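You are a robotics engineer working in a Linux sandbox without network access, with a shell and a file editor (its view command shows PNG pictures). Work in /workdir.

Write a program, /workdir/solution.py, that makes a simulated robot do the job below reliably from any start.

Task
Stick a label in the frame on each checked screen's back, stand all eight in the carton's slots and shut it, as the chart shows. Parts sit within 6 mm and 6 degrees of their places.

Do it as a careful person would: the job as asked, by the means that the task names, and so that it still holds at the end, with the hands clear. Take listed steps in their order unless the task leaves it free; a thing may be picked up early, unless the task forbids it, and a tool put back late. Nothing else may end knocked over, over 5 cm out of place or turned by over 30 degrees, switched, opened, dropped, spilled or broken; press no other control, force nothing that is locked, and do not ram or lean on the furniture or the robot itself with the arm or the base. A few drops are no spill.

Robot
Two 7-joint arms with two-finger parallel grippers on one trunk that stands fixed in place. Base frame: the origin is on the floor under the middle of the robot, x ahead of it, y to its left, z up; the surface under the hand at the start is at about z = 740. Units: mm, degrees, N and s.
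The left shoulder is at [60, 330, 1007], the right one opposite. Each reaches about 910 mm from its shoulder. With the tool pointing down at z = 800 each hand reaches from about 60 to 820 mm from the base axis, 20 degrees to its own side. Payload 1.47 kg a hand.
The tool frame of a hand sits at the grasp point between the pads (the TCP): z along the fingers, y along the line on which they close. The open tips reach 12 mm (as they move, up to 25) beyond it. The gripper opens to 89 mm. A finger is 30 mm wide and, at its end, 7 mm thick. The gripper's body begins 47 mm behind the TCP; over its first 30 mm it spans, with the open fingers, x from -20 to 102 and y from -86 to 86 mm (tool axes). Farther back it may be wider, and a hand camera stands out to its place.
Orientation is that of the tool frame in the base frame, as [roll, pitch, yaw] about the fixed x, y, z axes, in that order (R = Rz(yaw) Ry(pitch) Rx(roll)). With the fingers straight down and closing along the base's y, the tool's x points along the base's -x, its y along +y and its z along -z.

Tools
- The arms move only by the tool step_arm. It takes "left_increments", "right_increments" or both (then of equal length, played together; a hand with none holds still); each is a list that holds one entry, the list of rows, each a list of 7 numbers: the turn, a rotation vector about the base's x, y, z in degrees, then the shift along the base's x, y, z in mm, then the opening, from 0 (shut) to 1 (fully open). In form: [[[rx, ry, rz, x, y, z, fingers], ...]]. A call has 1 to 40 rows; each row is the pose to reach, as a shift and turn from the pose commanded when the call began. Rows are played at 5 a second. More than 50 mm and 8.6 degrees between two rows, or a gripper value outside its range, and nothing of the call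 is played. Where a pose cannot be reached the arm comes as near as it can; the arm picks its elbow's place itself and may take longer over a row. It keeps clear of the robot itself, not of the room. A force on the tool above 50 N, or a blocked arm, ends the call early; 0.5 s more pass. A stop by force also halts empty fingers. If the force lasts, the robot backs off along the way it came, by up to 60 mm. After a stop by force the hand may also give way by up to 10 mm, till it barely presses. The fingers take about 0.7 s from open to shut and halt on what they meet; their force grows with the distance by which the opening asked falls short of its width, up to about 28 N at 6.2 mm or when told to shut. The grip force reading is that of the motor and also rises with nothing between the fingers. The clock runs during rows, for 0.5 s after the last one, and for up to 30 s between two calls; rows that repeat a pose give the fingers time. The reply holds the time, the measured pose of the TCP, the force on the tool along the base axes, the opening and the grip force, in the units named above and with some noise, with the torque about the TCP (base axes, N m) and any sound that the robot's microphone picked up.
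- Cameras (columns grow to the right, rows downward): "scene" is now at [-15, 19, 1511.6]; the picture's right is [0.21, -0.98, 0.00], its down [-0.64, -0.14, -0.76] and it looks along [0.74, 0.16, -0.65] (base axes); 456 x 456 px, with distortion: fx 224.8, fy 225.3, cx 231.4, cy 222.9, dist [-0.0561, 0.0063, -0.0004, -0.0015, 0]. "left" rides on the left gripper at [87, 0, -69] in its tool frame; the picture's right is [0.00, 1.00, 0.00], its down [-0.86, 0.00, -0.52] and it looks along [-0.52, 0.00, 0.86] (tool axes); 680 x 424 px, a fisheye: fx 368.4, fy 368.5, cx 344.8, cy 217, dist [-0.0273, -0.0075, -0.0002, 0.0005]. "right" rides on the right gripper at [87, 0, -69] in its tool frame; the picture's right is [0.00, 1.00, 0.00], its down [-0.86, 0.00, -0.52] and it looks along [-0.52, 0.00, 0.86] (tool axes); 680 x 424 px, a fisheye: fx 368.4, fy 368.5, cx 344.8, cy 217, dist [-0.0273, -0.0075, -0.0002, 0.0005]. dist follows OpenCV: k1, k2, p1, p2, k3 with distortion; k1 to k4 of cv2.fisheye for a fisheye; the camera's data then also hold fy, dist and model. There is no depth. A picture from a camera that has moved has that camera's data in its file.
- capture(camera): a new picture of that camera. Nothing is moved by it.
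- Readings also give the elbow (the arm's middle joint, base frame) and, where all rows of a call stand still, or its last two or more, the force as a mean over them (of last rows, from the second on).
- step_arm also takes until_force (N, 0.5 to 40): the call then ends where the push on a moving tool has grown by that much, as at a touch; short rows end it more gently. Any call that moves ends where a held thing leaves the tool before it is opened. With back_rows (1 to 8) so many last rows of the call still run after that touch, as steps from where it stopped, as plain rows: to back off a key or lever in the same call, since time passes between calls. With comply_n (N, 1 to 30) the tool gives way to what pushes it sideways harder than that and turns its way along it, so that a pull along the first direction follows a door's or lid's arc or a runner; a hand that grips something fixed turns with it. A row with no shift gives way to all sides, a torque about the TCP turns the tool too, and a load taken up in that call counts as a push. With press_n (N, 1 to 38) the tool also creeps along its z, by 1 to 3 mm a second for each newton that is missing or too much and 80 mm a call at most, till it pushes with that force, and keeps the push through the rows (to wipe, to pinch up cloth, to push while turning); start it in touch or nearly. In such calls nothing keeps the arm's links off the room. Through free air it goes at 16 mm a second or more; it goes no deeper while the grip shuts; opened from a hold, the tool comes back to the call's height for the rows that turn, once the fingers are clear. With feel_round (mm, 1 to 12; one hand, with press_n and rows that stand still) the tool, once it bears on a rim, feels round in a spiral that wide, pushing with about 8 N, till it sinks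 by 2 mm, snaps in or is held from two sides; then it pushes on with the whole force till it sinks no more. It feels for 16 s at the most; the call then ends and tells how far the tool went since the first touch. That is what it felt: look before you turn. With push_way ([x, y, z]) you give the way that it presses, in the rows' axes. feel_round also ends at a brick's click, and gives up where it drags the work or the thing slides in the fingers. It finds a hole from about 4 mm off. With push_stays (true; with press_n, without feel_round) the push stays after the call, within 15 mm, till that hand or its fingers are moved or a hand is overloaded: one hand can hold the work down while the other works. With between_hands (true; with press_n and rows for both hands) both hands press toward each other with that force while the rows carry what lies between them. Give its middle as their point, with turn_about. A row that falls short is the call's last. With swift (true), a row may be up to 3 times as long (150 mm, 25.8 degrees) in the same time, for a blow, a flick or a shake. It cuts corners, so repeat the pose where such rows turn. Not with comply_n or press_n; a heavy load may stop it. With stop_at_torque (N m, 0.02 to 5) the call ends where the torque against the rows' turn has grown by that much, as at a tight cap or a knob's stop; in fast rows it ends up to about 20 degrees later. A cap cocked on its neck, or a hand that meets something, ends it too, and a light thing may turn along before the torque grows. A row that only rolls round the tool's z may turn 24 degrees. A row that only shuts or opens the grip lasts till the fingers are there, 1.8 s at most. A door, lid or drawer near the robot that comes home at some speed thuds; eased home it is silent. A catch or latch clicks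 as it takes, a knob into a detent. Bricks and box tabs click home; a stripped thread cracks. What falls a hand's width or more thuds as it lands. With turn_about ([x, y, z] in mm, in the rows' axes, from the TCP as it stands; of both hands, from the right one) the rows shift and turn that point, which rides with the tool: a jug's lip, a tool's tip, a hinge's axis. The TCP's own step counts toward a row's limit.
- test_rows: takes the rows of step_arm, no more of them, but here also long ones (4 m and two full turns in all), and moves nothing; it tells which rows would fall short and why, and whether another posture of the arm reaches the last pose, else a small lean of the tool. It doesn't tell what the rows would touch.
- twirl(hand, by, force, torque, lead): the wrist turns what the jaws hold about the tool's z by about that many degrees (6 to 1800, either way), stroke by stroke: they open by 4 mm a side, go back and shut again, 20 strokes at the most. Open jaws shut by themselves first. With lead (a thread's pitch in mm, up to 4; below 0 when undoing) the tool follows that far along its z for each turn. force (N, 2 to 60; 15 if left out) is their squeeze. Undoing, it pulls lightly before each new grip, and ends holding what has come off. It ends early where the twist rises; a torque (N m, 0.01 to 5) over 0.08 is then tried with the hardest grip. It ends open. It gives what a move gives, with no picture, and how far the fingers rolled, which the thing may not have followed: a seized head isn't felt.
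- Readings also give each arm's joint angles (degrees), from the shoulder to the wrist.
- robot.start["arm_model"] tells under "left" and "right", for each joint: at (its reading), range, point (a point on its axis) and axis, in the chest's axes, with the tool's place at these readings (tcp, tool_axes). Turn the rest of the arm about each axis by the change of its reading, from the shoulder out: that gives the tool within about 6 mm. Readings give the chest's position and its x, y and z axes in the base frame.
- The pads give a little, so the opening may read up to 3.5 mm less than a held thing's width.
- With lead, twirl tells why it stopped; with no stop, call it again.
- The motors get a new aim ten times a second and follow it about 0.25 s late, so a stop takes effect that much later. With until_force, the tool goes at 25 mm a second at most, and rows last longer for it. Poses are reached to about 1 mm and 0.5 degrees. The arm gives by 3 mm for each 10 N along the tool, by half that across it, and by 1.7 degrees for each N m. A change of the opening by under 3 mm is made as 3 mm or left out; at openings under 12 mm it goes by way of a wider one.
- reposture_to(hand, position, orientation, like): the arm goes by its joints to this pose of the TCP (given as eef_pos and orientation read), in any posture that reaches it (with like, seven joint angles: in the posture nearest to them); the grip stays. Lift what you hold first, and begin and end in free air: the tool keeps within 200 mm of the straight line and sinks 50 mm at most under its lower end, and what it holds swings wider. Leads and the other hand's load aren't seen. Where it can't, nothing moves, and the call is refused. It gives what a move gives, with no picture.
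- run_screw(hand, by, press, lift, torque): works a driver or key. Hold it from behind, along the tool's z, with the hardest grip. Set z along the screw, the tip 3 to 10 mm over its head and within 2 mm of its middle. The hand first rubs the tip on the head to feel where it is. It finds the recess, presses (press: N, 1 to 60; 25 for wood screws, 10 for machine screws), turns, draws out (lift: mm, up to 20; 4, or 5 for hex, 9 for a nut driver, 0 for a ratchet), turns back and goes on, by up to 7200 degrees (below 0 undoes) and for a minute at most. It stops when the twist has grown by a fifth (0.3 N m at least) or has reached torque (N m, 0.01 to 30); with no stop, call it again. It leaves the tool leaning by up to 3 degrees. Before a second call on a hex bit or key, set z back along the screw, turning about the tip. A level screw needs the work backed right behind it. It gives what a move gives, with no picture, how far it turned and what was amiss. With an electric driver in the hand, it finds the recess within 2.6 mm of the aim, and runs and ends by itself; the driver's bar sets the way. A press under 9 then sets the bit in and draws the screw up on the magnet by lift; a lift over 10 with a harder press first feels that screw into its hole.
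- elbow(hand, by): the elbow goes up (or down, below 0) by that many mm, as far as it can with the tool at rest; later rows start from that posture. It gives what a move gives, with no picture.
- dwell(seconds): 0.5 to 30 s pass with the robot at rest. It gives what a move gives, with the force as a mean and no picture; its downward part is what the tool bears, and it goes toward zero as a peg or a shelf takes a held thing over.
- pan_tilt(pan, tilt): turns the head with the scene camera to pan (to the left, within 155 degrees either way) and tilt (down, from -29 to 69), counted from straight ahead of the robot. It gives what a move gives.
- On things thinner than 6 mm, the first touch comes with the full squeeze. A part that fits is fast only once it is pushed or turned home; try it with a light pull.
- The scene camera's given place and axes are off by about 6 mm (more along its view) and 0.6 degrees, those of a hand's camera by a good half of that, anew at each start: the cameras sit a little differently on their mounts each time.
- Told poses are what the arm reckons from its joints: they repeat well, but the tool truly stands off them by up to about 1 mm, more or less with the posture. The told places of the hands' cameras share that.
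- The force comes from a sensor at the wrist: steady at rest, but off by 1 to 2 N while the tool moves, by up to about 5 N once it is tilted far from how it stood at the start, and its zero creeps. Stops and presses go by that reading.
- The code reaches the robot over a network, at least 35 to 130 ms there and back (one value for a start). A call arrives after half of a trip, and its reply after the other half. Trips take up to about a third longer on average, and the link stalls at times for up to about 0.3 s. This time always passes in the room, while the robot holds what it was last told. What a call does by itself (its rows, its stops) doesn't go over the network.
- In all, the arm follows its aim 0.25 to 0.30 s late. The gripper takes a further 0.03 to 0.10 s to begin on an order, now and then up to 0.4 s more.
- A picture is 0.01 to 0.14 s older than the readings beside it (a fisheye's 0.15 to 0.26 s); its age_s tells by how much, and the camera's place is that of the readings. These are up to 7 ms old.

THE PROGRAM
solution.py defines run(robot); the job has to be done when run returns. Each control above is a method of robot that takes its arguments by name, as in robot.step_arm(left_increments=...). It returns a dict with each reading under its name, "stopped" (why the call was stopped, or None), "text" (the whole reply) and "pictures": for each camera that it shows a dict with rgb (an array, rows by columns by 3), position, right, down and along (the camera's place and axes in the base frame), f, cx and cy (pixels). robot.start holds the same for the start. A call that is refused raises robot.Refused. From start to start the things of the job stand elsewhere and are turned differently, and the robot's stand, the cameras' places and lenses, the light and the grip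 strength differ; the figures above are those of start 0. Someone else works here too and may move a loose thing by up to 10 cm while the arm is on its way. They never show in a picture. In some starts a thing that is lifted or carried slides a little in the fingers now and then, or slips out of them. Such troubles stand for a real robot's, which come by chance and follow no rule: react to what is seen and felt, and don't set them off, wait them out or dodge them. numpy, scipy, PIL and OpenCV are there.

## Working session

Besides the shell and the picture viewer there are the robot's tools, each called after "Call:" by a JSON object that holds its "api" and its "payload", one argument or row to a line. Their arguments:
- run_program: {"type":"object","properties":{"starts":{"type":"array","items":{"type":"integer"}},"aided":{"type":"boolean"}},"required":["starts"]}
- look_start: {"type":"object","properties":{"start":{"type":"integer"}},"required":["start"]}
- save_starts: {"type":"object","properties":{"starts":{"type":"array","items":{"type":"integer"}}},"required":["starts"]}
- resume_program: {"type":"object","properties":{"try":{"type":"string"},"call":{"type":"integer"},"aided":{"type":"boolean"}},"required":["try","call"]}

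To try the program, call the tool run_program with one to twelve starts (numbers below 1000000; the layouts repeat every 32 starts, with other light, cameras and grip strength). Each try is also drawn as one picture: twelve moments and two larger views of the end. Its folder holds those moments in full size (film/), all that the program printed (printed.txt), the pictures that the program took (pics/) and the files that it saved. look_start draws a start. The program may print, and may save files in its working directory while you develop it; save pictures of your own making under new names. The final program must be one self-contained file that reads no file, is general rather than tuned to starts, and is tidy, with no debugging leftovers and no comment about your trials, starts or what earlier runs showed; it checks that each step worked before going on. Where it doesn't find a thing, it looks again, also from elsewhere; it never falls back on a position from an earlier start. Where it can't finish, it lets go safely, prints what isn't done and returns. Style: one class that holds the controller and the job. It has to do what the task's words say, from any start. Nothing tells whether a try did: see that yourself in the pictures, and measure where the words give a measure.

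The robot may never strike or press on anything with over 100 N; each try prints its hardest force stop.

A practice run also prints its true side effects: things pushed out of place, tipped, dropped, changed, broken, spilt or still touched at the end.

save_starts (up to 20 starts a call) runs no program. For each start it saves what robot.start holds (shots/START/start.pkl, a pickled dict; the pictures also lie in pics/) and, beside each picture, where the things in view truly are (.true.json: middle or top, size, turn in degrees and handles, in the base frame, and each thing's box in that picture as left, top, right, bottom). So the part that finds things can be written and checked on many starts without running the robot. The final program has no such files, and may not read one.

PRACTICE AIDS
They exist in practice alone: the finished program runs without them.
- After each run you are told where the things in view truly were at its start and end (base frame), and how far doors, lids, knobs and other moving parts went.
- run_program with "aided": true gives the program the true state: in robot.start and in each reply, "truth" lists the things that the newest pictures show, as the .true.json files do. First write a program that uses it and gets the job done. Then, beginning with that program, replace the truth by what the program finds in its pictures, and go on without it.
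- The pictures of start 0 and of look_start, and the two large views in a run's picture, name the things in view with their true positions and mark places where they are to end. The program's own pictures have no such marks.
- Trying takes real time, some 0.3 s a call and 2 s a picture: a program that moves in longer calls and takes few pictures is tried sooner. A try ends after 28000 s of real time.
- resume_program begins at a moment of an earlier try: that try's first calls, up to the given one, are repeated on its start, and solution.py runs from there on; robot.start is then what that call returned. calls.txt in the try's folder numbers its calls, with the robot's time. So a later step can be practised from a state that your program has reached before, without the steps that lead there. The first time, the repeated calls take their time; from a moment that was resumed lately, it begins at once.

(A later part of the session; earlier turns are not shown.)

```bash
cd /workdir/dev; sed -n 380,760p job.py
```

```text
            hold = screen @ grip
            self.go(left=[pose((clear + 20) * Z) @ hold, pose(clear * Z) @ hold], mm=25, rest=1)
            if self.move(left=[hold], mm=5, exact=True, until_force=5):
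                self.go(left=[pose((clear + 35) * Z) @ hold], mm=15)
                continue
            self.go(left=[0], rest=1)
            self.held = self.as_gripped = inv(grip) @ flat(grip @ inv(self.tool('left')) @ screen)
            self.screen_home = self.tool('left') @ self.held
            stopped = self.lost() or self.move(left=[pose((0, 0, 100)) @ hold], mm=15)
            if not stopped:
                return
            if self.held is not None:
                raise RuntimeError(stopped)
            self.go(left=[pose((0, 0, 100)) @ hold], mm=15)
        raise RuntimeError('a screen could not be taken')

    def lower_screen(self, seat, short):
        """Lower the held screen to short mm above a seat and let go. False if it meets something on the way."""
        tool = seat @ inv(self.held)
        self.go(left=[pose((0, 0, HOVER)) @ tool], rest=1)
        self.go(left=[pose((0, 0, HOVER - 2)) @ tool], exact=True)
        self.move(left=[pose((0, 0, short)) @ tool], mm=5, until_force=3.5)
        if self.held is not None and self.tool('left')[2, 3] - tool[2, 3] > short + 12:
            self.go(left=[pose((0, 0, HOVER + 10)) @ tool], mm=15)
            return False
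        self.held = None
        self.go(left=[9], rest=2)
        self.raise_hand('left', 50)
        return True

    def return_screen(self):
        """Stand the held screen in the rack again, and measure it anew if it does not go in."""
        for attempt, aside in enumerate((0, 0, 2, -2, 0)):
            if attempt:
                self.present(HALF_WAY)
                self.inspect_screen()
            self.park_right()
            self.go(left=[m @ inv(self.held) for m in (HALF_WAY, pose((HOVER + 40) * Z) @ self.screen_home)])
            if self.lower_screen(self.screen_home @ pose(aside * Z), 1):
                self.raise_hand('left', 60, mm=30)
                return
        raise RuntimeError('the screen does not go back into the rack')

    # ------------------------------------------------------------------ labelling

    def present(self, *via):
        """Bring the screen, back up, under the right hand."""
        self.reposture('right', OVERLOOK, POSTURE_LABELLING)
        self.go(left=[m @ inv(self.held) for m in (*via, pose((0, 50, 0)) @ LABELLING_AT, LABELLING_AT)])

    def park_right(self):
        self.go(right=[pose((LABELLING_AT[0, 3], min(-200, self.carton[1, 3] - 280), 1020), pitched(45))])

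    def inspect_screen(self):
        """Measure the held screen with the right camera. Returns the picture and the screen's pose in it.

        Screens that have not slid show how far off that camera is here, which is allowed for.
        """
        for shift, span, yaw in (((0, 0, 0), 14, 16), ((-15, -10, 10), 24, 30), ((10, -20, 30), 24, 44)):
            self.go(right=[pose(shift) @ OVERLOOK], rest=2)
            cam = self.look('right')
            image = channel(cam, BLUE)
            screen = self.tool('left') @ self.held
            seen = search(cam, image, SCREEN, screen, (span, span, 0), 1, range(-yaw, yaw + 1, 2))
            seen, share = fit(cam, image, SCREEN, seen, (5, 5, 1.5, 1, 1, 3), 3)
            if share > 0.5:
                error = inv(self.tool('left') @ self.as_gripped) @ seen
                if np.hypot(*error[:2, 3]) < 6 and abs(yaw_of(error)) < 1.5:
                    self.sight_errors.append(error[:3, 3])
                self.held = self.held @ flat(inv(screen) @ pose(-np.median(self.sight_errors, 0)) @ seen)
                return cam, seen
        raise RuntimeError('the held screen is not to be seen')

    def secure_screen(self, k, mm, deg):
        """Measure the presented screen. One that has slid further than that is taken anew from the rack."""
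        tips = pose(TIP * Z)
        for _ in range(8):
            self.inspect_screen()
            shift, swing = distance(inv(self.held) @ tips, inv(self.as_gripped) @ tips)
            if shift < mm and swing < deg:
                return self.tool('left') @ self.held
            self.return_screen()
            self.pick_screen(k, self.grip)
            self.present(HALF_WAY)
        raise RuntimeError('the screen keeps sliding in the fingers')

    def inspect_label(self):
        """Measure the held label with the left camera. Returns its offset from the usual grip.

        The left hand does the turning, since a label works loose in a hand that tilts.
        """
        presented = self.aim['left']
        for view, span, yaw in (((-15, 85, 38), 7, 18), ((-15, 95, 43), 22, 54), ((-5, 85, 33), 22, 54)):
            self.go(left=[self.aim['right'] @ inv(pose(view, axes_of(-Y, -Z)))], rest=2)
            usual = self.tool('right') @ LABEL_IN_HAND
            seen, score = match(self.look('left'), PRINT, self.label_print, usual, span, yaw)
            if score > ALIKE:
                self.go(left=[presented])
                return inv(usual) @ seen
        raise RuntimeError('the held label is not to be seen')

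    def lay_label(self, place, offset, stop=0):
        """Set the label's far end down, open, swing the near end down after it and press it on.

        With a stop, that many mm beyond the place, the far end is first brought up against it,
        so that the label cannot shoot off as the fingers open.
        The glue keeps the near end on the lower finger. It comes off when the fingers open
        further while the upper one bears on the label.
        """
        depth = LABEL_DEPTH - offset[0, 3]
        askew = LABEL_IN_HAND @ pose((offset[0, 3], 0, 0)) @ inv(offset) @ inv(LABEL_IN_HAND)

        def at(pitch, gap, slope, x=0, z=0):
            axes = pitched(pitch)
            near_end = vec(20 - 40 * cos(slope) + x, 0, 40 * sin(slope) + z)
            return place @ pose(near_end + (depth - TIP - 0.4) * axes[:, 2] + gap / 2 * axes[:, 1], axes) @ askew, gap

        self.go(right=[at(45, 0, 45, stop - 10, 12)], mm=20, rest=1)
        self.go(right=[at(45, 0, 45, stop - 4, 0.3)], mm=4, rest=3, exact=True)
        if stop:
            if self.push('right', place[:3, 0], 0.9, 12, (1, 1)) < 0.5:
                raise RuntimeError('the label does not meet its stop')
            place = place @ pose((inv(place) @ (self.tool('right') - at(45, 0, 45, stop)[0]))[0, 3] * X)
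        self.label_home = None
        self.go(right=[24], rest=1)
        slope = np.degrees(np.arctan2(depth, 24)) + 5
        self.go(right=[at(45, 24, max(slope, 31)), at(60, 24, slope + 3), at(75, 24, slope)], mm=3, deg=5)
        for force in (3.2, 3.2, 4, 4, 5):
            self.go(right=[at(90, 24, slope)], mm=3, deg=5, rest=3)
            load = self.push('right', place[:3, :3] @ vec(-0.25, 0, -1), force, 40 * sin(slope) - depth - 2.3,
                             further=3)
            self.go(right=[32], rest=1)
            self.raise_hand('right', 3, mm=1)
            if load < TOUCH:
                break
        self.go(right=[place @ pose((-20, 0, TIP + 5), pitched(90))], mm=5, rest=3)
        if self.push('right', -Z, 4.5, 14) < 3:
            raise RuntimeError('the label could not be pressed on')
        self.raise_hand('right', 8, mm=0.8)

    def label_on_screen(self):
        """Where the label lies, in the axes of the presented screen's frame, or None."""
        for _ in range(2):
            cam, screen = self.inspect_screen()
            label, score = match(cam, PRINT, self.label_print, screen @ FRAME, 16, 18)
            if score > ALIKE:
                return inv(screen @ FRAME) @ label
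        return None

    def stick_label(self, k):
        """Stick the held label into the frame on the presented screen, and see where it lies."""
        creep, home = np.median(self.creeps, 0), self.label_home
        offset = self.inspect_label()
        self.grip_errors.append(self.grip_error() + offset[:3, 3])
        for _ in range(3):
            place = self.secure_screen(k, 3.5, 3) @ FRAME @ pose(-creep)
            finger = apply(inv(place) @ self.tool('left'), (-15, 0, TIP - 10))
            self.lay_label(place, offset, max(1.5, finger[0] - 20))
            label = self.label_on_screen()
            if label is not None:
                break
            # It may have stayed on the finger, where it can be gripped again.
            self.label_home = home
            if self.move(right=[0], rest=1):
                raise RuntimeError('the label is neither in its frame nor between the fingers')
            offset = self.inspect_label()
        else:
            raise RuntimeError('the label does not come off the finger')
        shift, swing = distance(np.eye(4), label)
        if shift > 6 or swing > 6:
            self.crooked.append(k + 1)
        else:
            self.creeps.append(creep + label[:3, 3])

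    # ------------------------------------------------------------------ packing

    def stow_screen(self, k):
        """Stand the presented screen in the k-th slot from the back."""
        carry = pose(((LABELLING_AT[0, 3] + self.carton[0, 3]) / 2 - 30, self.carton[1, 3] / 2 + 50, 1010), DOWN_ACROSS)
        for attempt, aside in enumerate((0, 0, 2.5, -2.5, 0)):
            if attempt:
                self.go(left=[carry])
                self.present()
            self.secure_screen(k, 4.5, 8)
            self.park_right()
            self.go(left=[carry])
            self.find_carton(k)
            seat = self.slot(k) @ pose((aside, 0, 0))
            tips = apply(inv(self.carton) @ seat @ inv(self.held), [(15, 0, TIP), (-15, 0, TIP)])
            if self.lower_screen(seat, max(3, (-2 if k == 0 else -12) - tips[:, 2].min())):
                break
        else:
            raise RuntimeError('the screen does not go into its slot')
        if not self.is_seated(k):
            raise RuntimeError('the screen is not seated in its slot')

    def is_seated(self, k):
        """Whether the top of a screen shows where it stands when it is home in the k-th slot."""
        play = grid(np.arange(-5, 5.1, 0.5), [0], np.arange(-4, 4.1, 0.5)).reshape(-1, 3)
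        cam = self.find_carton(k + 1)
        for view in (None, (-115, 10, 130), (-95, 40, 150)):
            if view:
                self.go(left=[self.carton @ pose(view, DOWN_ACROSS)], rest=2)
                cam = self.look('left')
            if scan(cam, channel(cam), PLATE_TOP, self.slot(k), play, 3).max() > 0.8:
                return True
        return False

    # ------------------------------------------------------------------ shutting the carton

    def fingertip(self, at, axes):
        """The tool pose that puts the shut fingertips at a point of the carton's frame."""
        return self.carton @ pose(vec(*at) - TIP * axes[:, 2], axes)

    def flap_is_in(self, hand, side):
        """Whether plain card, seen from above, hides the grey ends of the screens."""
        cam = self.look(hand)
        ends, middle = (np.nanmedian(tint(cam, apply(self.carton, grid(range(-30, 31, 3), ys, [12])), RED, BLUE))
                        for ys in (side * np.arange(70, 81), side * np.arange(20, 41, 2)))
        return ends - middle > 0.08

    def fold_flaps(self):
        """Sweep both dust flaps in and flat, so that they stay leaning over the screens."""
        def way(side, points):
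            axes = axes_of((0.35, -0.4 * side, -0.85), -X)
            return [(self.fingertip((-40, side * (FLAP_HINGE + y), z), axes), 0) for y, z in points]

        def both(points, **options):
            self.go(left=way(1, points), right=way(-1, points), **options)

        sweep = [(30, 14), (15, 22)] + [(6.3 - 33 * cos(a), 4 + 33 * sin(a)) for a in (90, 75, 60, 45, 30, 15, 5)]
        views = {hand: [self.carton @ pose((-50, 115 * side, 130), DOWN)] for hand, side in zip(HANDS, (1, -1))}
        self.go(left=[(self.mat @ pose((40, 170, 260), DOWN), 0)], right=[(self.mat @ pose((40, -170, 260), DOWN), 0)])
        for low in (12, 4, 4):
            both([(55, 120)])
            both([(55, low)], mm=25)
            both(sweep, mm=8, rest=2, exact=True)
            both([(0, 70), (40, 110)], mm=25)
            self.go(**views, rest=2)
            if self.flap_is_in('left', 1) and self.flap_is_in('right', -1):
                return
        raise RuntimeError('a dust flap does not stay folded in')

    def lid_hook(self, angle, y=62):
        """The left tool behind the lid, reaching in from the side, when the lid stands at that angle."""
        high = np.clip((angle - 30) / 130, 0, 1)
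        azimuth, pitch, radius = 20 * high - 90, 50 - 35 * high, 90 - 15 * high
        axes = axes_of((cos(azimuth) * cos(pitch), sin(azimuth) * cos(pitch), -sin(pitch)), Z)
        return self.fingertip(LID_HINGE + vec(-radius * cos(angle), y, radius * sin(angle)), axes)

    def lid_hold(self, angle):
        """The left tool on top of the nearly shut lid, holding it at that angle."""
        height = 12.6 + 100 * sin(angle) / cos(angle)
        return self.fingertip(LID_HINGE + vec(-100, 62, height), axes_of((0, -cos(50), -sin(50)), Z))

    def tuck_pusher(self, x, z):
        """The right tool with the upper corner of its fingertips x behind the carton's front wall."""
        return self.fingertip(vec(FRONT_WALL + x, -45, z) - 6.3 * pitched(45)[:, 1], pitched(45))

    def lid_is_shut(self):
        """Whether, seen from the front, the printed lid meets the printed wall with no tuck or gap between."""
        self.go(right=[self.tuck_pusher(-45, 45)], rest=2)
        cam = self.look('right')
        front = grid([FRONT_WALL - 1.5], range(0, 61, 2), np.arange(-24, 14, 0.5))
        redness = np.nanmedian(tint(cam, apply(self.carton, front), RED, GREEN), (0, 1))
        return np.sum(redness < 0.55 * redness.max()) * 0.5 < 8.5

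    def shut_lid(self):
        """Bring the lid down with the left hand, while the right pushes its tuck behind the front wall."""
        self.go(right=[self.carton @ pose((-200, -120, 150), pitched(90)), self.tuck_pusher(-110, 90)])
        behind = self.lid_hook(160, 130)
        self.go(left=[self.carton @ pose((0, 220, 140), turn(Z, 90) @ DOWN), pose((0, 0, 70)) @ behind, behind])
        self.go(left=[self.lid_hook(160)], mm=20)
        self.go(left=[self.lid_hook(angle) for angle in range(155, 25, -5)] + [self.lid_hold(20)], mm=15)
        for angle in (10, 11.5, 9, 10):
            self.go(left=[self.lid_hold(angle + 2)], right=[self.tuck_pusher(-35, 40), self.tuck_pusher(-25, 9)],
                    mm=20, rest=1)
            self.go(left=[self.lid_hold(angle)], right=[self.tuck_pusher(-4, 9)], mm=5, rest=3, exact=True)
            self.push('right', self.carton[:3, 0], 3.2, 14, (0.5, 1))
            self.go(left=[self.lid_hold(6)], mm=1, rest=1)
            self.go(right=[self.tuck_pusher(-20, 12)], mm=5)
            self.go(left=[self.lid_hold(2)], mm=2, rest=3)
            self.push('left', -Z, 9, 14)
            self.go(left=[self.lid_hold(25)], mm=10, rest=3)
            if self.lid_is_shut():
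                return
        raise RuntimeError('the lid does not stay shut')

    # ------------------------------------------------------------------ the whole job

    def do_job(self):
        self.find_mat()
        self.rack = self.survey('left', RACK_NEAR, RACK_ROW, ALL)
        self.carton = self.mat @ pose(CARTON_NEAR)
        self.dispenser = self.survey('right', DISPENSER_NEAR, LABEL_ROW, BLUE)
        self.go(left=[16], right=[24])
        for k in range(COUNT):
            self.pick_label(k)
            self.pick_screen(k, LABELLING_GRIP)
            self.present(HALF_WAY)
            self.stick_label(k)
            self.labelled += 1
            self.return_screen()
        for k in range(COUNT):
            self.pick_screen(k, self.packing_grip(self.slot(k)))
            self.present(HALF_WAY)
            self.stow_screen(k)
            self.packed += 1
        self.fold_flaps()
        self.folded = True
        self.shut_lid()
        self.shut = True

    def lift_hands(self):
        """Take both hands up and away from each other, clear of the work."""
        for hand, side in (('right', -1), ('left', 1)):
            here = self.tool(hand)
            self.move(**{hand: [pose((-30, 40 * side, np.clip(1000 - here[2, 3], 0, 120))) @ here]}, mm=25, exact=True)

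    def let_go(self):
        """Put back what the hands still hold."""
        for load, put_back in ((self.label_home, self.return_label), (self.held, self.return_screen)):
            if load is not None:
                try:
                    put_back()
                except (RuntimeError, self.robot.Refused) as trouble:
                    print(f'Could not put back what a hand holds: {trouble}.')

    def report(self):
        undone = [f'{COUNT - self.labelled} screens have no label'] * (self.labelled < COUNT)
        undone += [f'the label on screen {k} is off its frame' for k in self.crooked]
        undone += [f'{COUNT - self.packed} screens are not in their slots'] * (self.packed < COUNT)
        undone += ['the dust flaps are not folded in'] * (not self.folded)
        undone += ['the lid is not shut'] * (not self.shut)
        print(f"Not done: {'; '.join(undone)}." if undone else 'All eight screens are labelled and packed, '
                                                               'and the carton is shut.')

    def work(self):
        try:
            self.do_job()
        except (RuntimeError, self.robot.Refused) as trouble:
            print(f'Stopped: {trouble}.')
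        self.lift_hands()
        self.let_go()
        self.report()


def run(robot):
    Packer(robot).work()
```

```bash
cd /workdir/dev; cat dbg.py; cat x20.py; cat x21.py; cat x17.py; ls /workdir; ls /workdir/runs 2>/dev/null | tail -20
```

```text
import pickle, traceback, time, os
np.set_printoptions(suppress=True, linewidth=200)
def six(m): return np.round(np.r_[m[:3, 3], Rotation.from_matrix(m[:3, :3]).as_rotvec(degrees=True)], 1)
def sx(m, idx=(0, 1, 2, 3, 4, 5)): return '[' + ' '.join(f'{a:g}' for a in six(m)[list(idx)] + 0.0) + ']'
LOG = open('log.txt', 'a', buffering=1)
def log(*a): print(*a, file=LOG)
_fit, _match = fit, match
TRUTH = False
NUM = [0]; LAST = {}; LOW = {}
def low(name, v): LOW[name] = min(LOW.get(name, 9), round(float(v), 2))
def fit(cam, image, model, where, spread, reach=5.0):
    w, sh = _fit(cam, image, model, where, spread, reach)
    name = next((k for k, v in globals().items() if v is model), 'other')
    NUM[0] += 1; LAST[name] = w, sh; low(name, sh)
    pickle.dump(dict(cam=cam, model=model, prior=where, pose=w), open(f'f{NUM[0]:03d}_{name}.pkl', 'wb'))
    log(f'  fit {NUM[0]} {name} {sx(w)} share {sh:.2f}')
    return w, sh
def match(cam, points, shades, where, span, yaw):
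    w, sc = _match(cam, points, shades, where, span, yaw)
    NUM[0] += 1; LAST['match'] = w, sc, inv(where) @ w; low('match', sc)
    pickle.dump(dict(cam=cam, points=points, shades=shades, prior=where, pose=w), open(f'f{NUM[0]:03d}_match.pkl', 'wb'))
    log(f'  match {NUM[0]} {sx(inv(where) @ w)} score {sc:.2f}')
    return w, sc
class Dev(Packer):
    errs = []
    def things(s):
        T = s.state.get('truth') or []
        return T['things'] if isinstance(T, dict) else T
    def near(s, name, at):
        L = [t for t in s.things() if name in t['name']]
        if not L: return None
        t = min(L, key=lambda t: np.linalg.norm(vec(*t['centre']) - at[:3, 3]))
        return np.round(apply(inv(at), t['centre']), 1).tolist(), t.get('yaw'), t.get('tilt')
    def q(s, h): return [round(a) for a in s.state[h + '_joint angles']]
    def heard(s):
        return [l[:90] for l in s.state['text'].split('\n') if not l.startswith(('left', 'right', 'clock', 'chest', 'head', 'stops so far'))]
    def who(s): return '/'.join(dict.fromkeys(f.name for f in traceback.extract_stack() if f.name not in ('run', 'work', 'do_job', 'go', 'move', 'play', 'who', '<module>', 'reposture') and 'solution' in f.filename))
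    def play(s, plan, options):
        r = super().play(plan, options)
        if (r and not ('changed by' in r and 'lower_screen' in s.who() and s.tool('left')[2, 3] < 837 and abs(s.held[2, 0]) < .05)) or [h for h in s.heard() if not h.startswith('stopped')]:
            m = f"!! t={s.state['clock']:.0f} k={s.labelled}/{s.packed} {s.who()} {(r or '').replace('stopped in row', 'row').replace('the force on the tool', 'F')[:52]} {[h for h in s.heard() if not h.startswith('stopped')]} w {s.width('left')} {s.width('right')} at {[s.state[h + '_eef_pos'] for h in plan]}"
            print(m); log(m)
        for h in plan:
            log(f"t={s.state['clock']:.1f} {s.who()} {h} {s.state[h + '_eef_pos']} err {sx(inv(plan[h][-1][0]) @ s.tool(h))} F {s.force(h)} w {s.width(h)} q {s.q(h)}")
        return r
    def reposture(s, h, goal, like):
        try: super().reposture(h, goal, like)
        finally:
            log(f"t={s.state['clock']:.1f} {s.who()} repost {h} err {sx(inv(goal) @ s.tool(h))} {s.q(h)}")
            if s.heard(): print('!! repost', s.who(), s.heard())
    def look(s, cam):
        s.last_cam = super().look(cam); return s.last_cam
    def keep(s, name):
        NUM[0] += 1
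        c = dict(s.last_cam); c['tools'] = {h: s.tool(h) for h in HANDS}; c['carton'] = s.carton
        pickle.dump(c, open(f's{NUM[0]:03d}_{name}.pkl', 'wb'))
    def snap(s, cam, name):
        s.look(cam); s.keep(name)
    def save(s, name):
        pickle.dump({k: v for k, v in s.__dict__.items() if k not in ('robot', 'state', 'last_cam')}, open(f'state_{name}.pkl', 'wb'))
        log(f"STATE {name} t={s.state['clock']:.1f}")
    def inspect_label(s):
        s.off = super().inspect_label(); s.offsc = LAST['match'][1]; return s.off
    def inspect_screen(s):
        r = super().inspect_screen()
        tips = pose(TIP * Z); sh, sw = distance(inv(s.held) @ tips, inv(s.as_gripped) @ tips); log(f'  slide {sh:.1f} {sw:.1f} {sx(inv(s.as_gripped) @ s.held, (0, 1, 5))}')
        if (sh > 3.5 or sw > 3): print(f"!! t={s.state['clock']:.0f} k={s.labelled}/{s.packed} {s.who()[:24]} slide {sx(inv(s.as_gripped) @ s.held, (0, 1, 5))}")
        return r
    def pick_label(s, k):
        s.save(f'cycle{k}'); super().pick_label(k)
    def stick_label(s, k):
        super().stick_label(k)
        log(f"LABEL {k} lean {np.degrees(np.arcsin(abs(s.as_gripped[2, 0]))):.0f} held {sx(inv(s.as_gripped) @ s.held, (0, 1, 5))} inhand {sx(s.off, (0, 1, 5))} {s.offsc:.2f} -> label {sx(LAST['match'][2], (0, 1, 5))} {LAST['match'][1]:.2f}")
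        s.errs.append(sx(LAST['match'][2], (0, 1, 5)))
        if s.things():
            scr = s.tool('left') @ s.held
            sc, ys, _ = s.near('checked screen', scr); lc, yl, tl = s.near('label', scr)
            log(f"TRUE screen {sc} {ys + 90 - yaw_of(scr):.0f} label [{lc[0] - sc[0]:.1f} {lc[1] - sc[1] - 8.2:.1f} {(yl - ys + 90) % 180 - 90:.0f}] t{tl}")
    def lay_label(s, place, offset, stop=0):
        s.place, s.trace = place, [f'd{LABEL_DEPTH - offset[0, 3]:.1f} stop{stop:.1f}']
        super().lay_label(place, offset, stop)
        log('X', *s.trace); s.rounds.append(str(sum(t.startswith('T') for t in s.trace) - 1))
    rounds = []
    def push(s, hand, way, force, most, steps=(0.5, 1.5), further=0):
        F0 = s.force(hand); A0 = s.tool(hand)
        r = super().push(hand, way, force, most, steps, further)
        if 'lay_label' in s.who() and force < 1:
            s.trace.append(f"stop after {(s.tool(hand) - A0)[0, 3]:.1f} F{r:.1f} |")
        elif 'lay_label' in s.who():
            tip = apply(inv(s.place) @ s.tool('right'), (0, 0, 23.2)); m = ''
            if s.things() and TRUTH:
                s.look('right'); c, yaw, t = s.near('label', s.place); m = f' t{t} far{c[0] + 20 * cos(t):.1f}'
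            s.trace.append(f"{'T' if r > TOUCH else 'n'} F{(s.force(hand) - F0)[2]:.1f} z{tip[2]:.1f} w{s.width(hand)}{m} |")
        return r
    def stow_screen(s, k):
        s.save(f'stow{k}'); super().stow_screen(k)
    def fold_flaps(s):
        s.save('flaps'); super().fold_flaps()
    def shut_lid(s):
        s.save('lid'); super().shut_lid()
    def flap_is_in(s, h, side):
        r = super().flap_is_in(h, side); s.keep(f'flap_{h}'); log('FLAP', h, r)
        if not r: print('!! flap', h)
        return r
    def lid_is_shut(s):
        r = super().lid_is_shut(); s.keep('lid'); log('LID', r)
        if not r: print('!! lid not shut')
        return r
    def report(s):
        print('labels', ' '.join(s.errs), 'rounds', ''.join(s.rounds)); print('low', LOW, f"t={s.state['clock']:.0f}"); super().report()
def run(robot):
    Dev(robot).work()
class Exp(Dev):
    def st(s, tag):
        keep = s.state
        s.state = s.robot.capture(camera='right'); c, yaw, t = s.near('label', s.place)
        s.state = keep
        tip = apply(inv(s.place) @ s.tool('right'), (0, 0, 23.2))
        print(f"{s.state['clock']:.0f} {tag}: tip {tip[0]:.1f} {tip[2]:.1f} w{s.width('right')} F{np.round(s.force('right'), 1)} label {c} t{t} y{yaw + 90}")
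    def go(s, **k):
        if s.label_home is None: super().go(**k)
    def push(s, *a, **k):
        return super().push(*a, **k) if s.label_home is None else 1
    def play(s, plan, options):
        r = super().play(plan, options)
        s.st(s.who().split('/')[-2][:4] if s.who().count('/') else '')
        s.n += 1
        if s.n > 18: raise SystemError
        return r
    def work(self):
        self.opening = {'left': 0, 'right': 0}; self.n = 0
        self.held = inv(LABELLING_GRIP); self.label_home = 1
        place = pose((430, -58.2, 930.2))
        self.lay_label(place, pose((-2.5, -0.5, 0), turn(Z, 0.5)), 1.5)
def run(robot):
    try: Exp(robot).work()
    except SystemError: pass
class Exp(Dev):
    def st(s, tag):
        keep = s.state
        usual = s.tool('right') @ LABEL_IN_HAND
        for cam in ('right', 'scene', 'left'):
            s.state = s.robot.capture(camera=cam); r = s.near('label', usual)
            if r and np.linalg.norm(r[0]) < 25: break
        s.state = keep
        print(f"{s.state['clock']:.0f} {tag}: w{s.width('right')} {cam} {r}")
    def work(self):
        self.opening = {'left': 16, 'right': 24}
        self.st('scooped')
        self.go(right=[0], rest=1); self.st('shut')
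        self.go(right=[pose((0, 0, 90)) @ self.aim['right']], mm=15); self.st('lifted')
        self.reposture('right', OVERLOOK, POSTURE_LABELLING); self.st('carried')
def run(robot):
    Exp(robot).work()
R0 = '/workdir/runs/076_start36/'
class Exp(Dev):
    def st(s, tag):
        s.snap('right', tag); c, yaw, t = s.near('label', s.place)
        print(f"{tag}: w{s.width('right')} F{np.round(s.force('right'), 1)} label {c} t{t} y{yaw + 90}")
    def work(self):
        global GRIP_ALONG, GRIP_DEPTH
        self.__dict__.update(pickle.load(open(R0 + 'state_cycle6.pkl', 'rb')))
        self.aim = {h: self.tool(h) for h in HANDS}; self.opening = {'left': 0, 'right': 0}
        self.label_print = pickle.load(open(R0 + 'f060_match.pkl', 'rb'))['shades']
        self.label_home = self.aim['right']
        self.held = self.as_gripped = inv(self.screen_grip(self.slot(6)))
        self.screen_home = pose((0, 0, -100)) @ self.tool('left') @ self.held
        self.reposture('right', OVERLOOK, POSTURE_LABELLING); self.return_screen()
        GRIP_ALONG, GRIP_DEPTH = 37, 40
        self.pick_screen(6)
        self.present([HALF_WAY])
        offset = self.inspect_label()
        self.inspect_screen(); self.keep('screen')
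        print('offset', sx(offset), 'held', sx(inv(self.held)))
        finger = apply(inv(self.held), (-15, 0, TIP))
        place = self.place = self.tool('left') @ self.held @ pose((finger[0] - 20, 8.2, 0))
        depth = LABEL_DEPTH - offset[0, 3]
        askew = LABEL_IN_HAND @ pose((offset[0, 3], 0, 0)) @ inv(offset) @ inv(LABEL_IN_HAND)
        def at(pitch, gap, slope, z=0, x=0):
            axes = pitched(pitch)
            near_end = vec(x + 20 - 40 * cos(slope), 0, 40 * sin(slope) + z)
            return place @ pose(near_end + (depth - TIP - 0.4) * axes[:, 2] + gap / 2 * axes[:, 1], axes) @ askew, gap
        self.go(right=[at(45, 0, 45, z=12, x=-8)], mm=20, rest=1)
        self.go(right=[at(45, 0, 45, z=0.3, x=-3)], mm=4, rest=3, exact=True)
        self.st('near')
        print(self.push('right', X, 1.0, 6, 0.5)); self.st('touch')
        self.label_home = None
        self.go(right=[24], rest=1); self.st('open')
        self.go(right=[24], rest=3); self.st('later')
def run(robot):
    Exp(robot).work()
dev
pics
runs
shots
solution.py
start0
089_start71
089_start76
089_start77
090_start36
091_start36
092_start36
093_start36
094_start36
095_start36
096_start8
097_start36
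098_start36
099_start36
100_start36
101_start36
101_start77
102_start36
103_start36
104_start36
105_start36
```

```bash
cd /workdir/runs; cat 101_start36/printed.txt; grep -n "^X\|LABEL\|TRUE\|match" 101_start36/log.txt; echo; grep -n "^X\|LABEL\|TRUE" 101_start77/log.txt; cat 101_start77/printed.txt
```

```text
Stopped: the held label is not to be seen.
labels [9.2 -8 -8.5] rounds 52
low {'MAT': 1.0, 'other': 0.92, 'RACK_ROW': 0.86, 'LABEL_ROW': 0.99, 'LABEL': 0.98, 'SCREEN_TOP': 0.7, 'match': 0.55, 'SCREEN': 0.69} t=270
Not done: 7 screens have no label; the label on screen 1 is off its frame; 8 screens are not in their slots; the dust flaps are not folded in; the lid is not shut.
9:  fit 7 LABEL_ROW [485.9 -340.7 815.5 0 0 0] share 0.99
15:  fit 8 LABEL [489.5 -450.7 815.5 0 0 -0.1] share 1.00
30:  match 10 [-2.5 -0.5 0 0 0 0.5] score 0.94
92:X d9.3 stop1.5 stop after 4.7 F1.9 | T F2.7 z6.2 w24.0 | T F3.3 z5.9 w24.0 | T F3.9 z5.9 w24.0 | T F3.5 z5.7 w24.0 | T F4.4 z5.5 w24.0 | T F5.0 z2.3 w31.9 |
96:  match 13 [9.2 -8 0 0 0 -8.5] score 0.92
97:LABEL 0 lean 0 held [0.2 0 -0.2] inhand [-2.5 -0.5 0.5] 0.94 -> label [9.2 -8 -8.5] 0.92
98:TRUE screen [-0.3, 0.6, -2.5] 0 label [6.9 -5.2 -3] t11
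110:  fit 14 LABEL [489.4 -418.7 815.5 0 0 -0.1] share 0.98
125:  match 16 [2.9 1.6 0 0 0 4] score 0.55
127:  match 17 [-8.5 -6.2 0 0 0 36.5] score 0.69
129:  match 18 [-8.5 -6.5 0 0 0 37.5] score 0.71
173:X d6.8 stop0.0 T F3.1 z4.0 w24.5 | T F3.4 z3.7 w24.5 | n F0.2 z2.9 w23.5 | T F5.5 z0.6 w31.7 |

9:  fit 7 LABEL_ROW [585.3 -290.8 815.5 0 0 0.2] share 0.97
15:  fit 8 LABEL [589.6 -400.4 815.5 0 0 -0.3] share 0.80
90:X d7.2 stop1.5 stop after 5.2 F1.3 | T F3.3 z5.0 w24.5 | n F0.2 z2.5 w24.5 | T F4.0 z0.2 w32.4 |
95:LABEL 0 lean 0 held [0.1 0 0] inhand [-0.4 -2.5 1] 0.94 -> label [1.6 1.9 -1.5] 0.94
96:TRUE screen [-0.9, -0.3, -1.8] 0 label [2.0 1.8 0] t0
108:  fit 16 LABEL [589.4 -368.4 815.5 0 0 -0.2] share 0.95
182:X d7.3 stop2.9 stop after 5.0 F1.6 | T F2.7 z4.9 w24.5 | n F0.1 z3.0 w23.8 | T F4.0 z0.6 w31.7 |
187:LABEL 1 lean 0 held [0 -1.7 1.7] inhand [-0.5 0.5 1.5] 0.94 -> label [0.5 -0.7 0.5] 0.94
188:TRUE screen [-1.4, 0.2, -1.5] 0 label [1.2 -1.2 0] t0
200:  fit 24 LABEL [589.5 -336.4 815.5 0 0 -0.2] share 1.00
255:X d8.0 stop3.6 stop after 5.4 F1.6 | T F3.6 z5.2 w24.5 | n F0.5 z2.3 w24.5 | T F3.9 z0.8 w32.4 |
260:LABEL 2 lean 0 held [-0.2 -0.1 -0.1] inhand [-1.2 -0.8 1] 0.94 -> label [1 -0.6 -0.5] 0.93
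261:TRUE screen [-1.3, -0.6, -1.5] -0 label [1.0 -0.2 1] t0
273:  fit 30 LABEL [589.4 -304.5 815.5 0 0 -0.1] share 1.00
328:X d9.0 stop3.4 stop after 4.6 F1.4 | T F3.4 z5.8 w24.5 | n F0.1 z3.1 w24.5 | T F4.1 z0.5 w32.4 |
333:LABEL 3 lean 0 held [0.2 0.1 0] inhand [-2.2 -1.3 1] 0.94 -> label [1.5 0 -0.5] 0.94
334:TRUE screen [-1.4, -0.9, -1.5] 0 label [2.0 0.8 0] t0
346:  fit 36 LABEL [589.9 -272.8 815.5 0 0 -0.3] share 1.00
399:X d8.8 stop3.6 stop after 5.1 F0.9 | T F2.8 z5.3 w24.5 | n F0.3 z2.6 w24.5 | T F3.9 z0.9 w32.4 |
404:LABEL 4 lean 0 held [0 0.4 0] inhand [-2 -0.2 0.5] 0.94 -> label [0.5 0.5 -2.5] 0.94
405:TRUE screen [-1.5, -0.7, -1.7] 0 label [1.0 0.8 -2] t0
417:  fit 42 LABEL [589.7 -240.7 815.5 0 0 -0.1] share 0.98
472:X d7.8 stop3.6 stop after 7.0 F1.7 | T F3.3 z5.2 w24.5 | n F0.5 z2.6 w24.5 | T F4.1 z0.2 w32.4 |
477:LABEL 5 lean 0 held [-0.2 0 -0.1] inhand [-1 0.8 2.5] 0.92 -> label [-1 1 -0.5] 0.92
478:TRUE screen [-1.3, 0.2, -0.9] 0 label [-0.1 0.8 0] t0
490:  fit 48 LABEL [589.7 -208.5 815.5 0 0 0.1] share 0.98
545:X d7.8 stop3.7 stop after 4.8 F1.0 | T F3.3 z5.1 w24.5 | n F0.0 z3.1 w24.5 | T F4.3 z0.3 w32.4 |
550:LABEL 6 lean 0 held [-0.2 0 -0.3] inhand [-1 -0.5 -2] 0.92 -> label [0.3 -0.8 -1] 0.91
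551:TRUE screen [-1.1, -0.0, -1.8] 0 label [-0.1 -1.2 -2] t0
563:  fit 54 LABEL [589.6 -176.4 815.5 0 0 0] share 1.00
617:X d6.8 stop4.4 stop after 5.6 F1.1 | T F3.7 z4.7 w24.5 | n F0.2 z2.8 w23.8 | T F3.9 z1.1 w31.7 |
622:LABEL 7 lean 0 held [-0.6 -0.2 -0.2] inhand [0 1 1] 0.92 -> label [0.5 0 1.5] 0.90
623:TRUE screen [-1.5, 0.3, -1.5] 0 label [1.0 -0.2 0] t0
!! t=49 k=0/0 stick_label/secure_scree slide [1.6 -1.6 4.4]
!! t=62 k=0/0 stick_label/secure_screen/return_screen/lower_screen row 18 (left hand): F changed by as much as was aske [] w 2.9 0.4 at [[504.5, 242.8, 808.0]]
!! t=198 k=1/0 stick_label/secure_scree slide [0.2 -3 3.1]
!! t=1084 k=8/2 stow_screen/secure_scree slide [-5.1 -0.1 0.1]
!! t=1161 k=8/3 stow_screen/secure_scree slide [2.2 -3.6 3.9]
!! t=1230 k=8/5 pick_screen row 5 (left hand): the held thing left the tool; the [] w 0.0 31.7 at [[655.5, 238.9, 892.0]]
labels [1.6 1.9 -1.5] [0.5 -0.7 0.5] [1 -0.6 -0.5] [1.5 0 -0.5] [0.5 0.5 -2.5] [-1 1 -0.5] [0.3 -0.8 -1] [0.5 0 1.5] rounds 11111111
low {'MAT': 0.84, 'other': 0.71, 'RACK_ROW': 0.59, 'LABEL_ROW': 0.97, 'LABEL': 0.8, 'SCREEN_TOP': 0.5, 'match': 0.9, 'SCREEN': 0.77} t=1434
All eight screens are labelled and packed, and the carton is shut.
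```

```bash
cd /workdir/runs; for r in 102 103 104 105; do echo == $r; cat ${r}_start36/printed.txt; done; sed -n 1,140p 101_start36/log.txt | cut -c1-200 | sed -n 30,75p
```

```text
== 102
touch: w0.5 F[-2.3 -0.   0.6] label [7.7, 1.0, 14.6] t46 y0.0 far 21.6 0.2
screen ([-0.2, -8.0, -2.4], -90.0, 180)
open: w24.0 F[-0.8  0.1  0.2] label [2.7, -1.0, 10.6] t31 y-3.0 far 19.8 0.3
later: w24.0 F[-0.4  0.2  0. ] label [2.7, -1.0, 10.6] t31 y-2.0 far 19.8 0.3
== 103
Traceback (most recent call last):
  File "solution.py", line 1092, in run
    try: Exp(robot).work()
         ~~~~~~~~~~~~~~~^^
  File "solution.py", line 955, in work
    self.do_job()
    ~~~~~~~~~~~^^
  File "solution.py", line 916, in do_job
    self.stick_label(k)
    ~~~~~~~~~~~~~~~~^^^
  File "solution.py", line 1038, in stick_label
    super().stick_label(k)
    ~~~~~~~~~~~~~~~~~~~^^^
  File "solution.py", line 773, in stick_label
    self.lay_label(place, offset, max(1.5, finger[0] - 20))
    ~~~~~~~~~~~~~~^^^^^^^^^^^^^^^^^^^^^^^^^^^^^^^^^^^^^^^^^
  File "solution.py", line 1047, in lay_label
    super().lay_label(place, offset, stop)
    ~~~~~~~~~~~~~~~~~^^^^^^^^^^^^^^^^^^^^^
  File "solution.py", line 740, in lay_label
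    self.go(right=[24], rest=1)
    ~~~~~~~^^^^^^^^^^^^^^^^^^^^
  File "solution.py", line 436, in go
    stopped = self.move(**ways)
  File "solution.py", line 415, in move
    stopped = self.play({hand: rows[:40] for hand, rows in plan.items()}, options)
  File "solution.py", line 1088, in play
    if 'lay_label' in s.who() and s.label_home is None: s.st(s.who().split('/')[-1][:4])
                                                        ~~~~^^^^^^^^^^^^^^^^^^^^^^^^^^^^
  File "solution.py", line 1083, in st
    tip = apply(inv(s.place) @ s.tool('right'), (0, 0, 23.2))
                               ~~~~~~^^^^^^^^^
  File "solution.py", line 336, in tool
    axes = Rotation.from_euler('xyz', self.state[hand + '_orientation'], degrees=True).as_matrix()
                                      ~~~~~~~~~~^^^^^^^^^^^^^^^^^^^^^^^
KeyError: 'right_orientation'
== 104
54 : tip 1.6 22.3 w24.0 F[-0.9  0.1  0.2] label [3.0, -1.8, 10.8] t31 y-3.0
56 : tip -0.3 11.3 w24.0 F[-0.2  0.   0.2] label [2.0, -2.8, 10.8] t30 y-4.0
58 : tip -2.5 8.6 w24.0 F[-1.  -0.5  0.6] label [3.0, -4.8, 8.8] t26 y0.0
60 lay_: tip -2.7 7.7 w24.0 F[-1.1 -0.1  0.6] label [3.0, -4.8, 7.8] t25 y0.0
61 lay_: tip -3.2 6.2 w24.0 F[-1.1 -0.1  0.7] label [3.0, -4.8, 6.8] t22 y0.0
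63 lay_: tip -3.4 5.7 w24.0 F[-1.1 -0.2  1.6] label [3.0, -4.8, 6.8] t22 y0.0
64 lay_: tip -3.6 5.5 w24.5 F[-0.9 -0.2  2.3] label [3.0, -4.8, 6.8] t21 y0.0
65 lay_: tip -3.6 5.4 w24.5 F[-0.7 -0.2  2.6] label [3.0, -4.8, 6.8] t21 y0.0
67 lay_: tip -3.6 4.9 w24.5 F[-1.  -0.4  3.7] label [3.0, -4.8, 5.8] t21 y0.0
68 : tip -3.7 3.5 w32.4 F[-0.3 -0.1  0.8] label [1.0, -4.8, -0.2] t0 y0.0
69 lay_: tip -3.8 6.6 w32.4 F[-0.1  0.2  0. ] label [1.0, -4.8, -0.2] t0 y0.0
71 : tip -2.7 8.6 w24.5 F[0.3 0.2 0. ] label [1.0, -4.8, -0.2] t0 y0.0
72 lay_: tip -2.7 7.6 w24.5 F[ 0.2  0.2 -0. ] label [1.0, -4.8, -0.2] t0 y0.0
74 lay_: tip -2.8 6.3 w24.5 F[ 0.2  0.1 -0. ] label [1.0, -4.8, -0.2] t0 y0.0
75 lay_: tip -3.6 5.4 w24.5 F[0.1 0.2 0. ] label [1.0, -4.8, -0.2] t0 y0.0
76 lay_: tip -3.8 4.4 w24.5 F[0.  0.2 0. ] label [1.0, -4.8, -0.2] t0 y0.0
78 lay_: tip -3.6 3.3 w24.5 F[0.1 0.1 0. ] label [1.0, -4.8, -0.2] t0 y0.0
79 lay_: tip -4.5 2.3 w24.5 F[ 0.   0.2 -0. ] label [1.0, -4.8, -0.2] t0 y0.0
81 : tip -4.5 2.3 w32.4 F[0.  0.2 0. ] label [1.0, -4.8, -0.2] t0 y0.0
== 105
150 scooped: w24.0 right ([-1.6, 0.1, -7.2], -88.0, 32)
151 shut: w0.5 right ([-1.8, -0.6, -0.4], -89.0, 45)
153 lifted: w0.5 right ([-2.2, 1.0, 0.0], -86.0, 45)
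155 carried: w0.5 right ([1.0, 1.8, 0.1], -78.0, 45)
  match 10 [-2.5 -0.5 0 0 0 0.5] score 0.94
t=40.5 stick_label/inspect_label left [465.4, -47.5, 928.3] err [-0.4 -0.2 0.1 -0.1 -0.2 0.1] F [ 0.2  0.5 -0.5] w 2.9 q [6, 23, 14, 128, 104, 76, -64]
t=42.5 stick_label/secure_screen/inspect_screen right [419.4, -58.6, 1035.1] err [1.4 -0.4 -0.5 -0.1 0.1 -0.1] F [-0.35 -0.08  0.09] w 0.5 q [112, -42, -48, 140, -78, 72, 6]
  fit 11 SCREEN [432 -64.1 931.4 0.3 0.5 -0.1] share 0.80
  slide 2.0 0.0 [1 1.7 0]
t=44.2 stick_label/lay_label right [403.2, -57.0, 980.1] err [0.8 -0.6 0 0.2 0.2 0] F [-0.5  0.   0.1] w 0.5 q [113, -39, -52, 145, -82, 68, 14]
t=46.2 stick_label/lay_label right [409.3, -57.8, 968.8] err [0 -0.2 -0.2 0 0 -0.1] F [-0.35 -0.15  0.09] w 0.5 q [113, -37, -55, 146, -84, 66, 15]
t=47.5 stick_label/lay_label/push right [410.9, -57.6, 969.2] err [0.2 0.5 -0.1 0 0 -0.2] F [-0.48  0.01  0.24] w 0.5 q [113, -37, -55, 145, -84, 66, 15]
t=48.9 stick_label/lay_label/push right [411.6, -57.9, 968.8] err [-0.1 0 0 0 0 -0.1] F [-0.51  0.04  0.2 ] w 0.5 q [113, -37, -55, 145, -84, 66, 15]
t=50.3 stick_label/lay_label/push right [412.7, -57.8, 969.2] err [0 0.4 -0.2 0 0 -0.2] F [-0.54  0.03  0.21] w 0.5 q [113, -37, -55, 145, -84, 66, 15]
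t=51.6 stick_label/lay_label/push right [413.4, -57.9, 969.0] err [-0.1 0 -0.3 0 0 -0.1] F [-1.05  0.15  0.3 ] w 0.5 q [113, -37, -55, 145, -84, 66, 15]
t=53.0 stick_label/lay_label/push right [414.0, -57.7, 969.1] err [0.1 -0.2 -0.6 0.1 0 -0.2] F [-2.27 -0.04  0.56] w 0.5 q [113, -37, -55, 145, -84, 65, 14]
t=54.2 stick_label/lay_label right [415.1, -58.0, 968.9] err [-0.2 0.5 0.3 0.1 0 -0.2] F [-0.89  0.09  0.25] w 24.0 q [113, -36, -56, 145, -84, 65, 14]
t=56.4 stick_label/lay_label right [422.3, -57.3, 965.2] err [0.5 -0.2 -0.8 -0.1 0.2 -0.3] F [-0.2  0.2  0. ] w 24.0 q [125, -42, -70, 128, -56, 71, -11]
t=58.1 stick_label/lay_label right [426.6, -57.5, 962.2] err [0.4 -0.1 -0.3 0.1 0.1 -0.3] F [ 0.06  0.08 -0.02] w 24.0 q [134, -44, -79, 116, -44, 79, -20]
t=59.5 stick_label/lay_label/push right [426.6, -57.4, 961.2] err [0.5 0.2 -0.4 0.1 0.1 -0.3] F [0.1  0.17 0.08] w 24.0 q [134, -44, -79, 116, -44, 79, -20]
t=60.9 stick_label/lay_label/push right [426.9, -57.3, 960.4] err [0.6 0.7 -0.6 0.1 0.1 -0.3] F [0.21 0.21 0.72] w 24.0 q [134, -44, -79, 116, -44, 79, -20]
t=62.3 stick_label/lay_label/push right [426.9, -57.2, 960.1] err [0.7 0.9 -1.1 0 0.1 -0.3] F [0.12 0.14 1.74] w 24.0 q [134, -44, -79, 117, -44, 79, -20]
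t=63.6 stick_label/lay_label/push right [426.4, -57.2, 959.7] err [0.7 0.6 -1.2 0 0.1 -0.3] F [0.65 0.08 2.47] w 24.0 q [134, -44, -79, 117, -45, 79, -20]
t=65.0 stick_label/lay_label/push right [426.3, -57.2, 959.7] err [0.7 0.6 -1.7 0 0.1 -0.3] F [0.44 0.1  2.68] w 24.0 q [134, -44, -79, 117, -45, 79, -20]
t=66.2 stick_label/lay_label right [425.9, -57.2, 959.2] err [0.7 0.2 -1.2 -0.1 0.1 -0.3] F [-0.76  0.07  2.66] w 31.9 q [134, -44, -79, 117, -45, 78, -20]
t=67.3 stick_label/lay_label/raise_hand right [426.2, -57.7, 960.8] err [0.2 0.5 0.2 0 0.1 -0.3] F [-0.4 -0.1  0.8] w 31.9 q [134, -44, -79, 117, -44, 79, -20]
t=68.7 stick_label/lay_label right [426.6, -57.6, 962.1] err [0.3 -0.1 -0.2 0 0.1 -0.3] F [0.08 0.14 0.11] w 24.0 q [134, -44, -79, 116, -44, 79, -20]
t=70.1 stick_label/lay_label/push right [426.5, -57.4, 961.0] err [0.5 0.1 -0.2 0 0.1 -0.3] F [0.16 0.29 0.05] w 24.0 q [134, -44, -79, 117, -44, 79, -20]
t=71.5 stick_label/lay_label/push right [426.6, -57.4, 960.3] err [0.5 0.5 -0.6 0 0.1 -0.3] F [0.17 0.43 0.79] w 24.0 q [134, -44, -79, 117, -44, 79, -20]
t=72.8 stick_label/lay_label/push right [426.6, -57.3, 959.9] err [0.6 0.7 -1 -0.1 0.1 -0.3] F [0.1  0.34 1.76] w 24.0 q [134, -44, -79, 117, -44, 79, -20]
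t=74.2 stick_label/lay_label/push right [426.4, -57.2, 959.7] err [0.7 0.6 -1.3 -0.1 0.1 -0.3] F [0.   0.24 2.38] w 24.0 q [134, -44, -79, 117, -44, 78, -20]
t=75.6 stick_label/lay_label/push right [426.3, -57.1, 959.4] err [0.8 0.6 -1.5 -0.1 0.1 -0.3] F [0.36 0.14 3.39] w 24.0 q [134, -44, -79, 117, -45, 78, -20]
t=76.7 stick_label/lay_label right [426.0, -57.4, 959.0] err [0.5 0.3 -1.1 -0.2 0.1 -0.2] F [-0.77  0.08  2.68] w 31.9 q [134, -44, -79, 117, -45, 78, -20]
t=77.9 stick_label/lay_label/raise_hand right [425.9, -57.6, 961.4] err [0.3 0.2 -0.5 -0.1 0.1 -0.2] F [ 0.1  0.2 -0.1] w 31.9 q [134, -44, -79, 117, -44, 79, -20]
t=79.3 stick_label/lay_label right [427.1, -57.7, 962.2] err [0.2 0.4 -0.3 -0.2 0.1 -0.2] F [-0.01  0.16 -0.16] w 24.0 q [134, -44, -79, 116, -44, 79, -20]
t=80.7 stick_label/lay_label/push right [427.2, -57.8, 961.1] err [0.1 0.8 -0.6 -0.1 0.1 -0.2] F [ 0.    0.08 -0.1 ] w 24.0 q [134, -44, -79, 117, -44, 79, -20]
t=82.0 stick_label/lay_label/push right [426.2, -57.5, 960.0] err [0.4 0.2 -0.8 -0.2 0.1 -0.2] F [0.15 0.17 1.33] w 24.0 q [134, -44, -79, 117, -44, 78, -20]
t=83.4 stick_label/lay_label/push right [426.2, -57.5, 959.8] err [0.4 0.4 -1.4 -0.2 0.1 -0.2] F [0.17 0.1  2.34] w 24.0 q [134, -44, -79, 117, -44, 78, -20]
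t=84.8 stick_label/lay_label/push right [426.2, -57.5, 959.8] err [0.3 0.5 -1.9 -0.2 0.1 -0.2] F [0.18 0.11 2.53] w 24.0 q [134, -44, -79, 117, -44, 78, -20]
t=86.1 stick_label/lay_label/push right [426.3, -57.4, 959.4] err [0.4 0.7 -2 -0.3 0.1 -0.2] F [ 0.02 -0.15  3.69] w 24.0 q [134, -44, -79, 117, -44, 78, -20]
t=87.3 stick_label/lay_label right [425.4, -57.5, 959.0] err [0.3 -0.2 -1.6 -0.3 0 -0.2] F [-0.77 -0.24  2.91] w 31.9 q [134, -44, -79, 117, -45, 78, -20]
t=88.5 stick_label/lay_label/raise_hand right [425.9, -57.8, 960.6] err [0.1 0.3 -0.2 -0.3 0.1 -0.2] F [-0.6  0.4  0.7] w 31.9 q [134, -44, -79, 117, -44, 78, -20]
t=89.8 stick_label/lay_label right [426.9, -57.6, 961.8] err [0.3 0.2 0.1 -0.3 0.1 -0.2] F [ 0.14  0.13 -0.09] w 24.0 q [134, -44, -79, 117, -44, 78, -20]
t=91.2 stick_label/lay_label/push right [426.9, -57.7, 960.7] err [0.2 0.5 -0.2 -0.3 0.1 -0.2] F [0.03 0.24 0.03] w 24.0 q [134, -44, -79, 117, -44, 78, -20]
t=92.6 stick_label/lay_label/push right [426.9, -57.7, 960.2] err [0.2 0.9 -1 -0.3 0 -0.2] F [-0.06  0.32  1.06] w 24.0 q [134, -44, -79, 117, -44, 78, -20]
t=94.0 stick_label/lay_label/push right [426.4, -57.7, 959.4] err [0.2 0.6 -1.1 -0.4 0 -0.2] F [0.48 0.26 2.05] w 24.0 q [134, -44, -79, 117, -44, 78, -20]
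t=95.3 stick_label/lay_label/push right [426.4, -57.3, 959.2] err [0.6 0.8 -1.5 -0.4 0.1 -0.2] F [-0.01  0.06  3.46] w 24.0 q [134, -44, -79, 117, -44, 78, -20]
t=96.5 stick_label/lay_label right [425.6, -57.6, 958.8] err [0.3 0 -1.1 0 0.1 -0.2] F [-0.81 -0.32  3.11] w 31.9 q [134, -44, -79, 117, -44, 78, -20]
t=97.7 stick_label/lay_label/raise_hand right [426.0, -57.5, 961.1] err [0.4 0.4 -0.4 0.1 0.1 -0.2] F [-0.3  0.2  0.4] w 31.9 q [134, -44, -79, 117, -44, 78, -20]
t=99.0 stick_label/lay_label right [427.0, -57.7, 962.1] err [0.2 0.3 -0.2 0.1 0.1 -0.2] F [ 0.17  0.15 -0.01] w 24.0 q [134, -44, -79, 116, -44, 79, -20]
```

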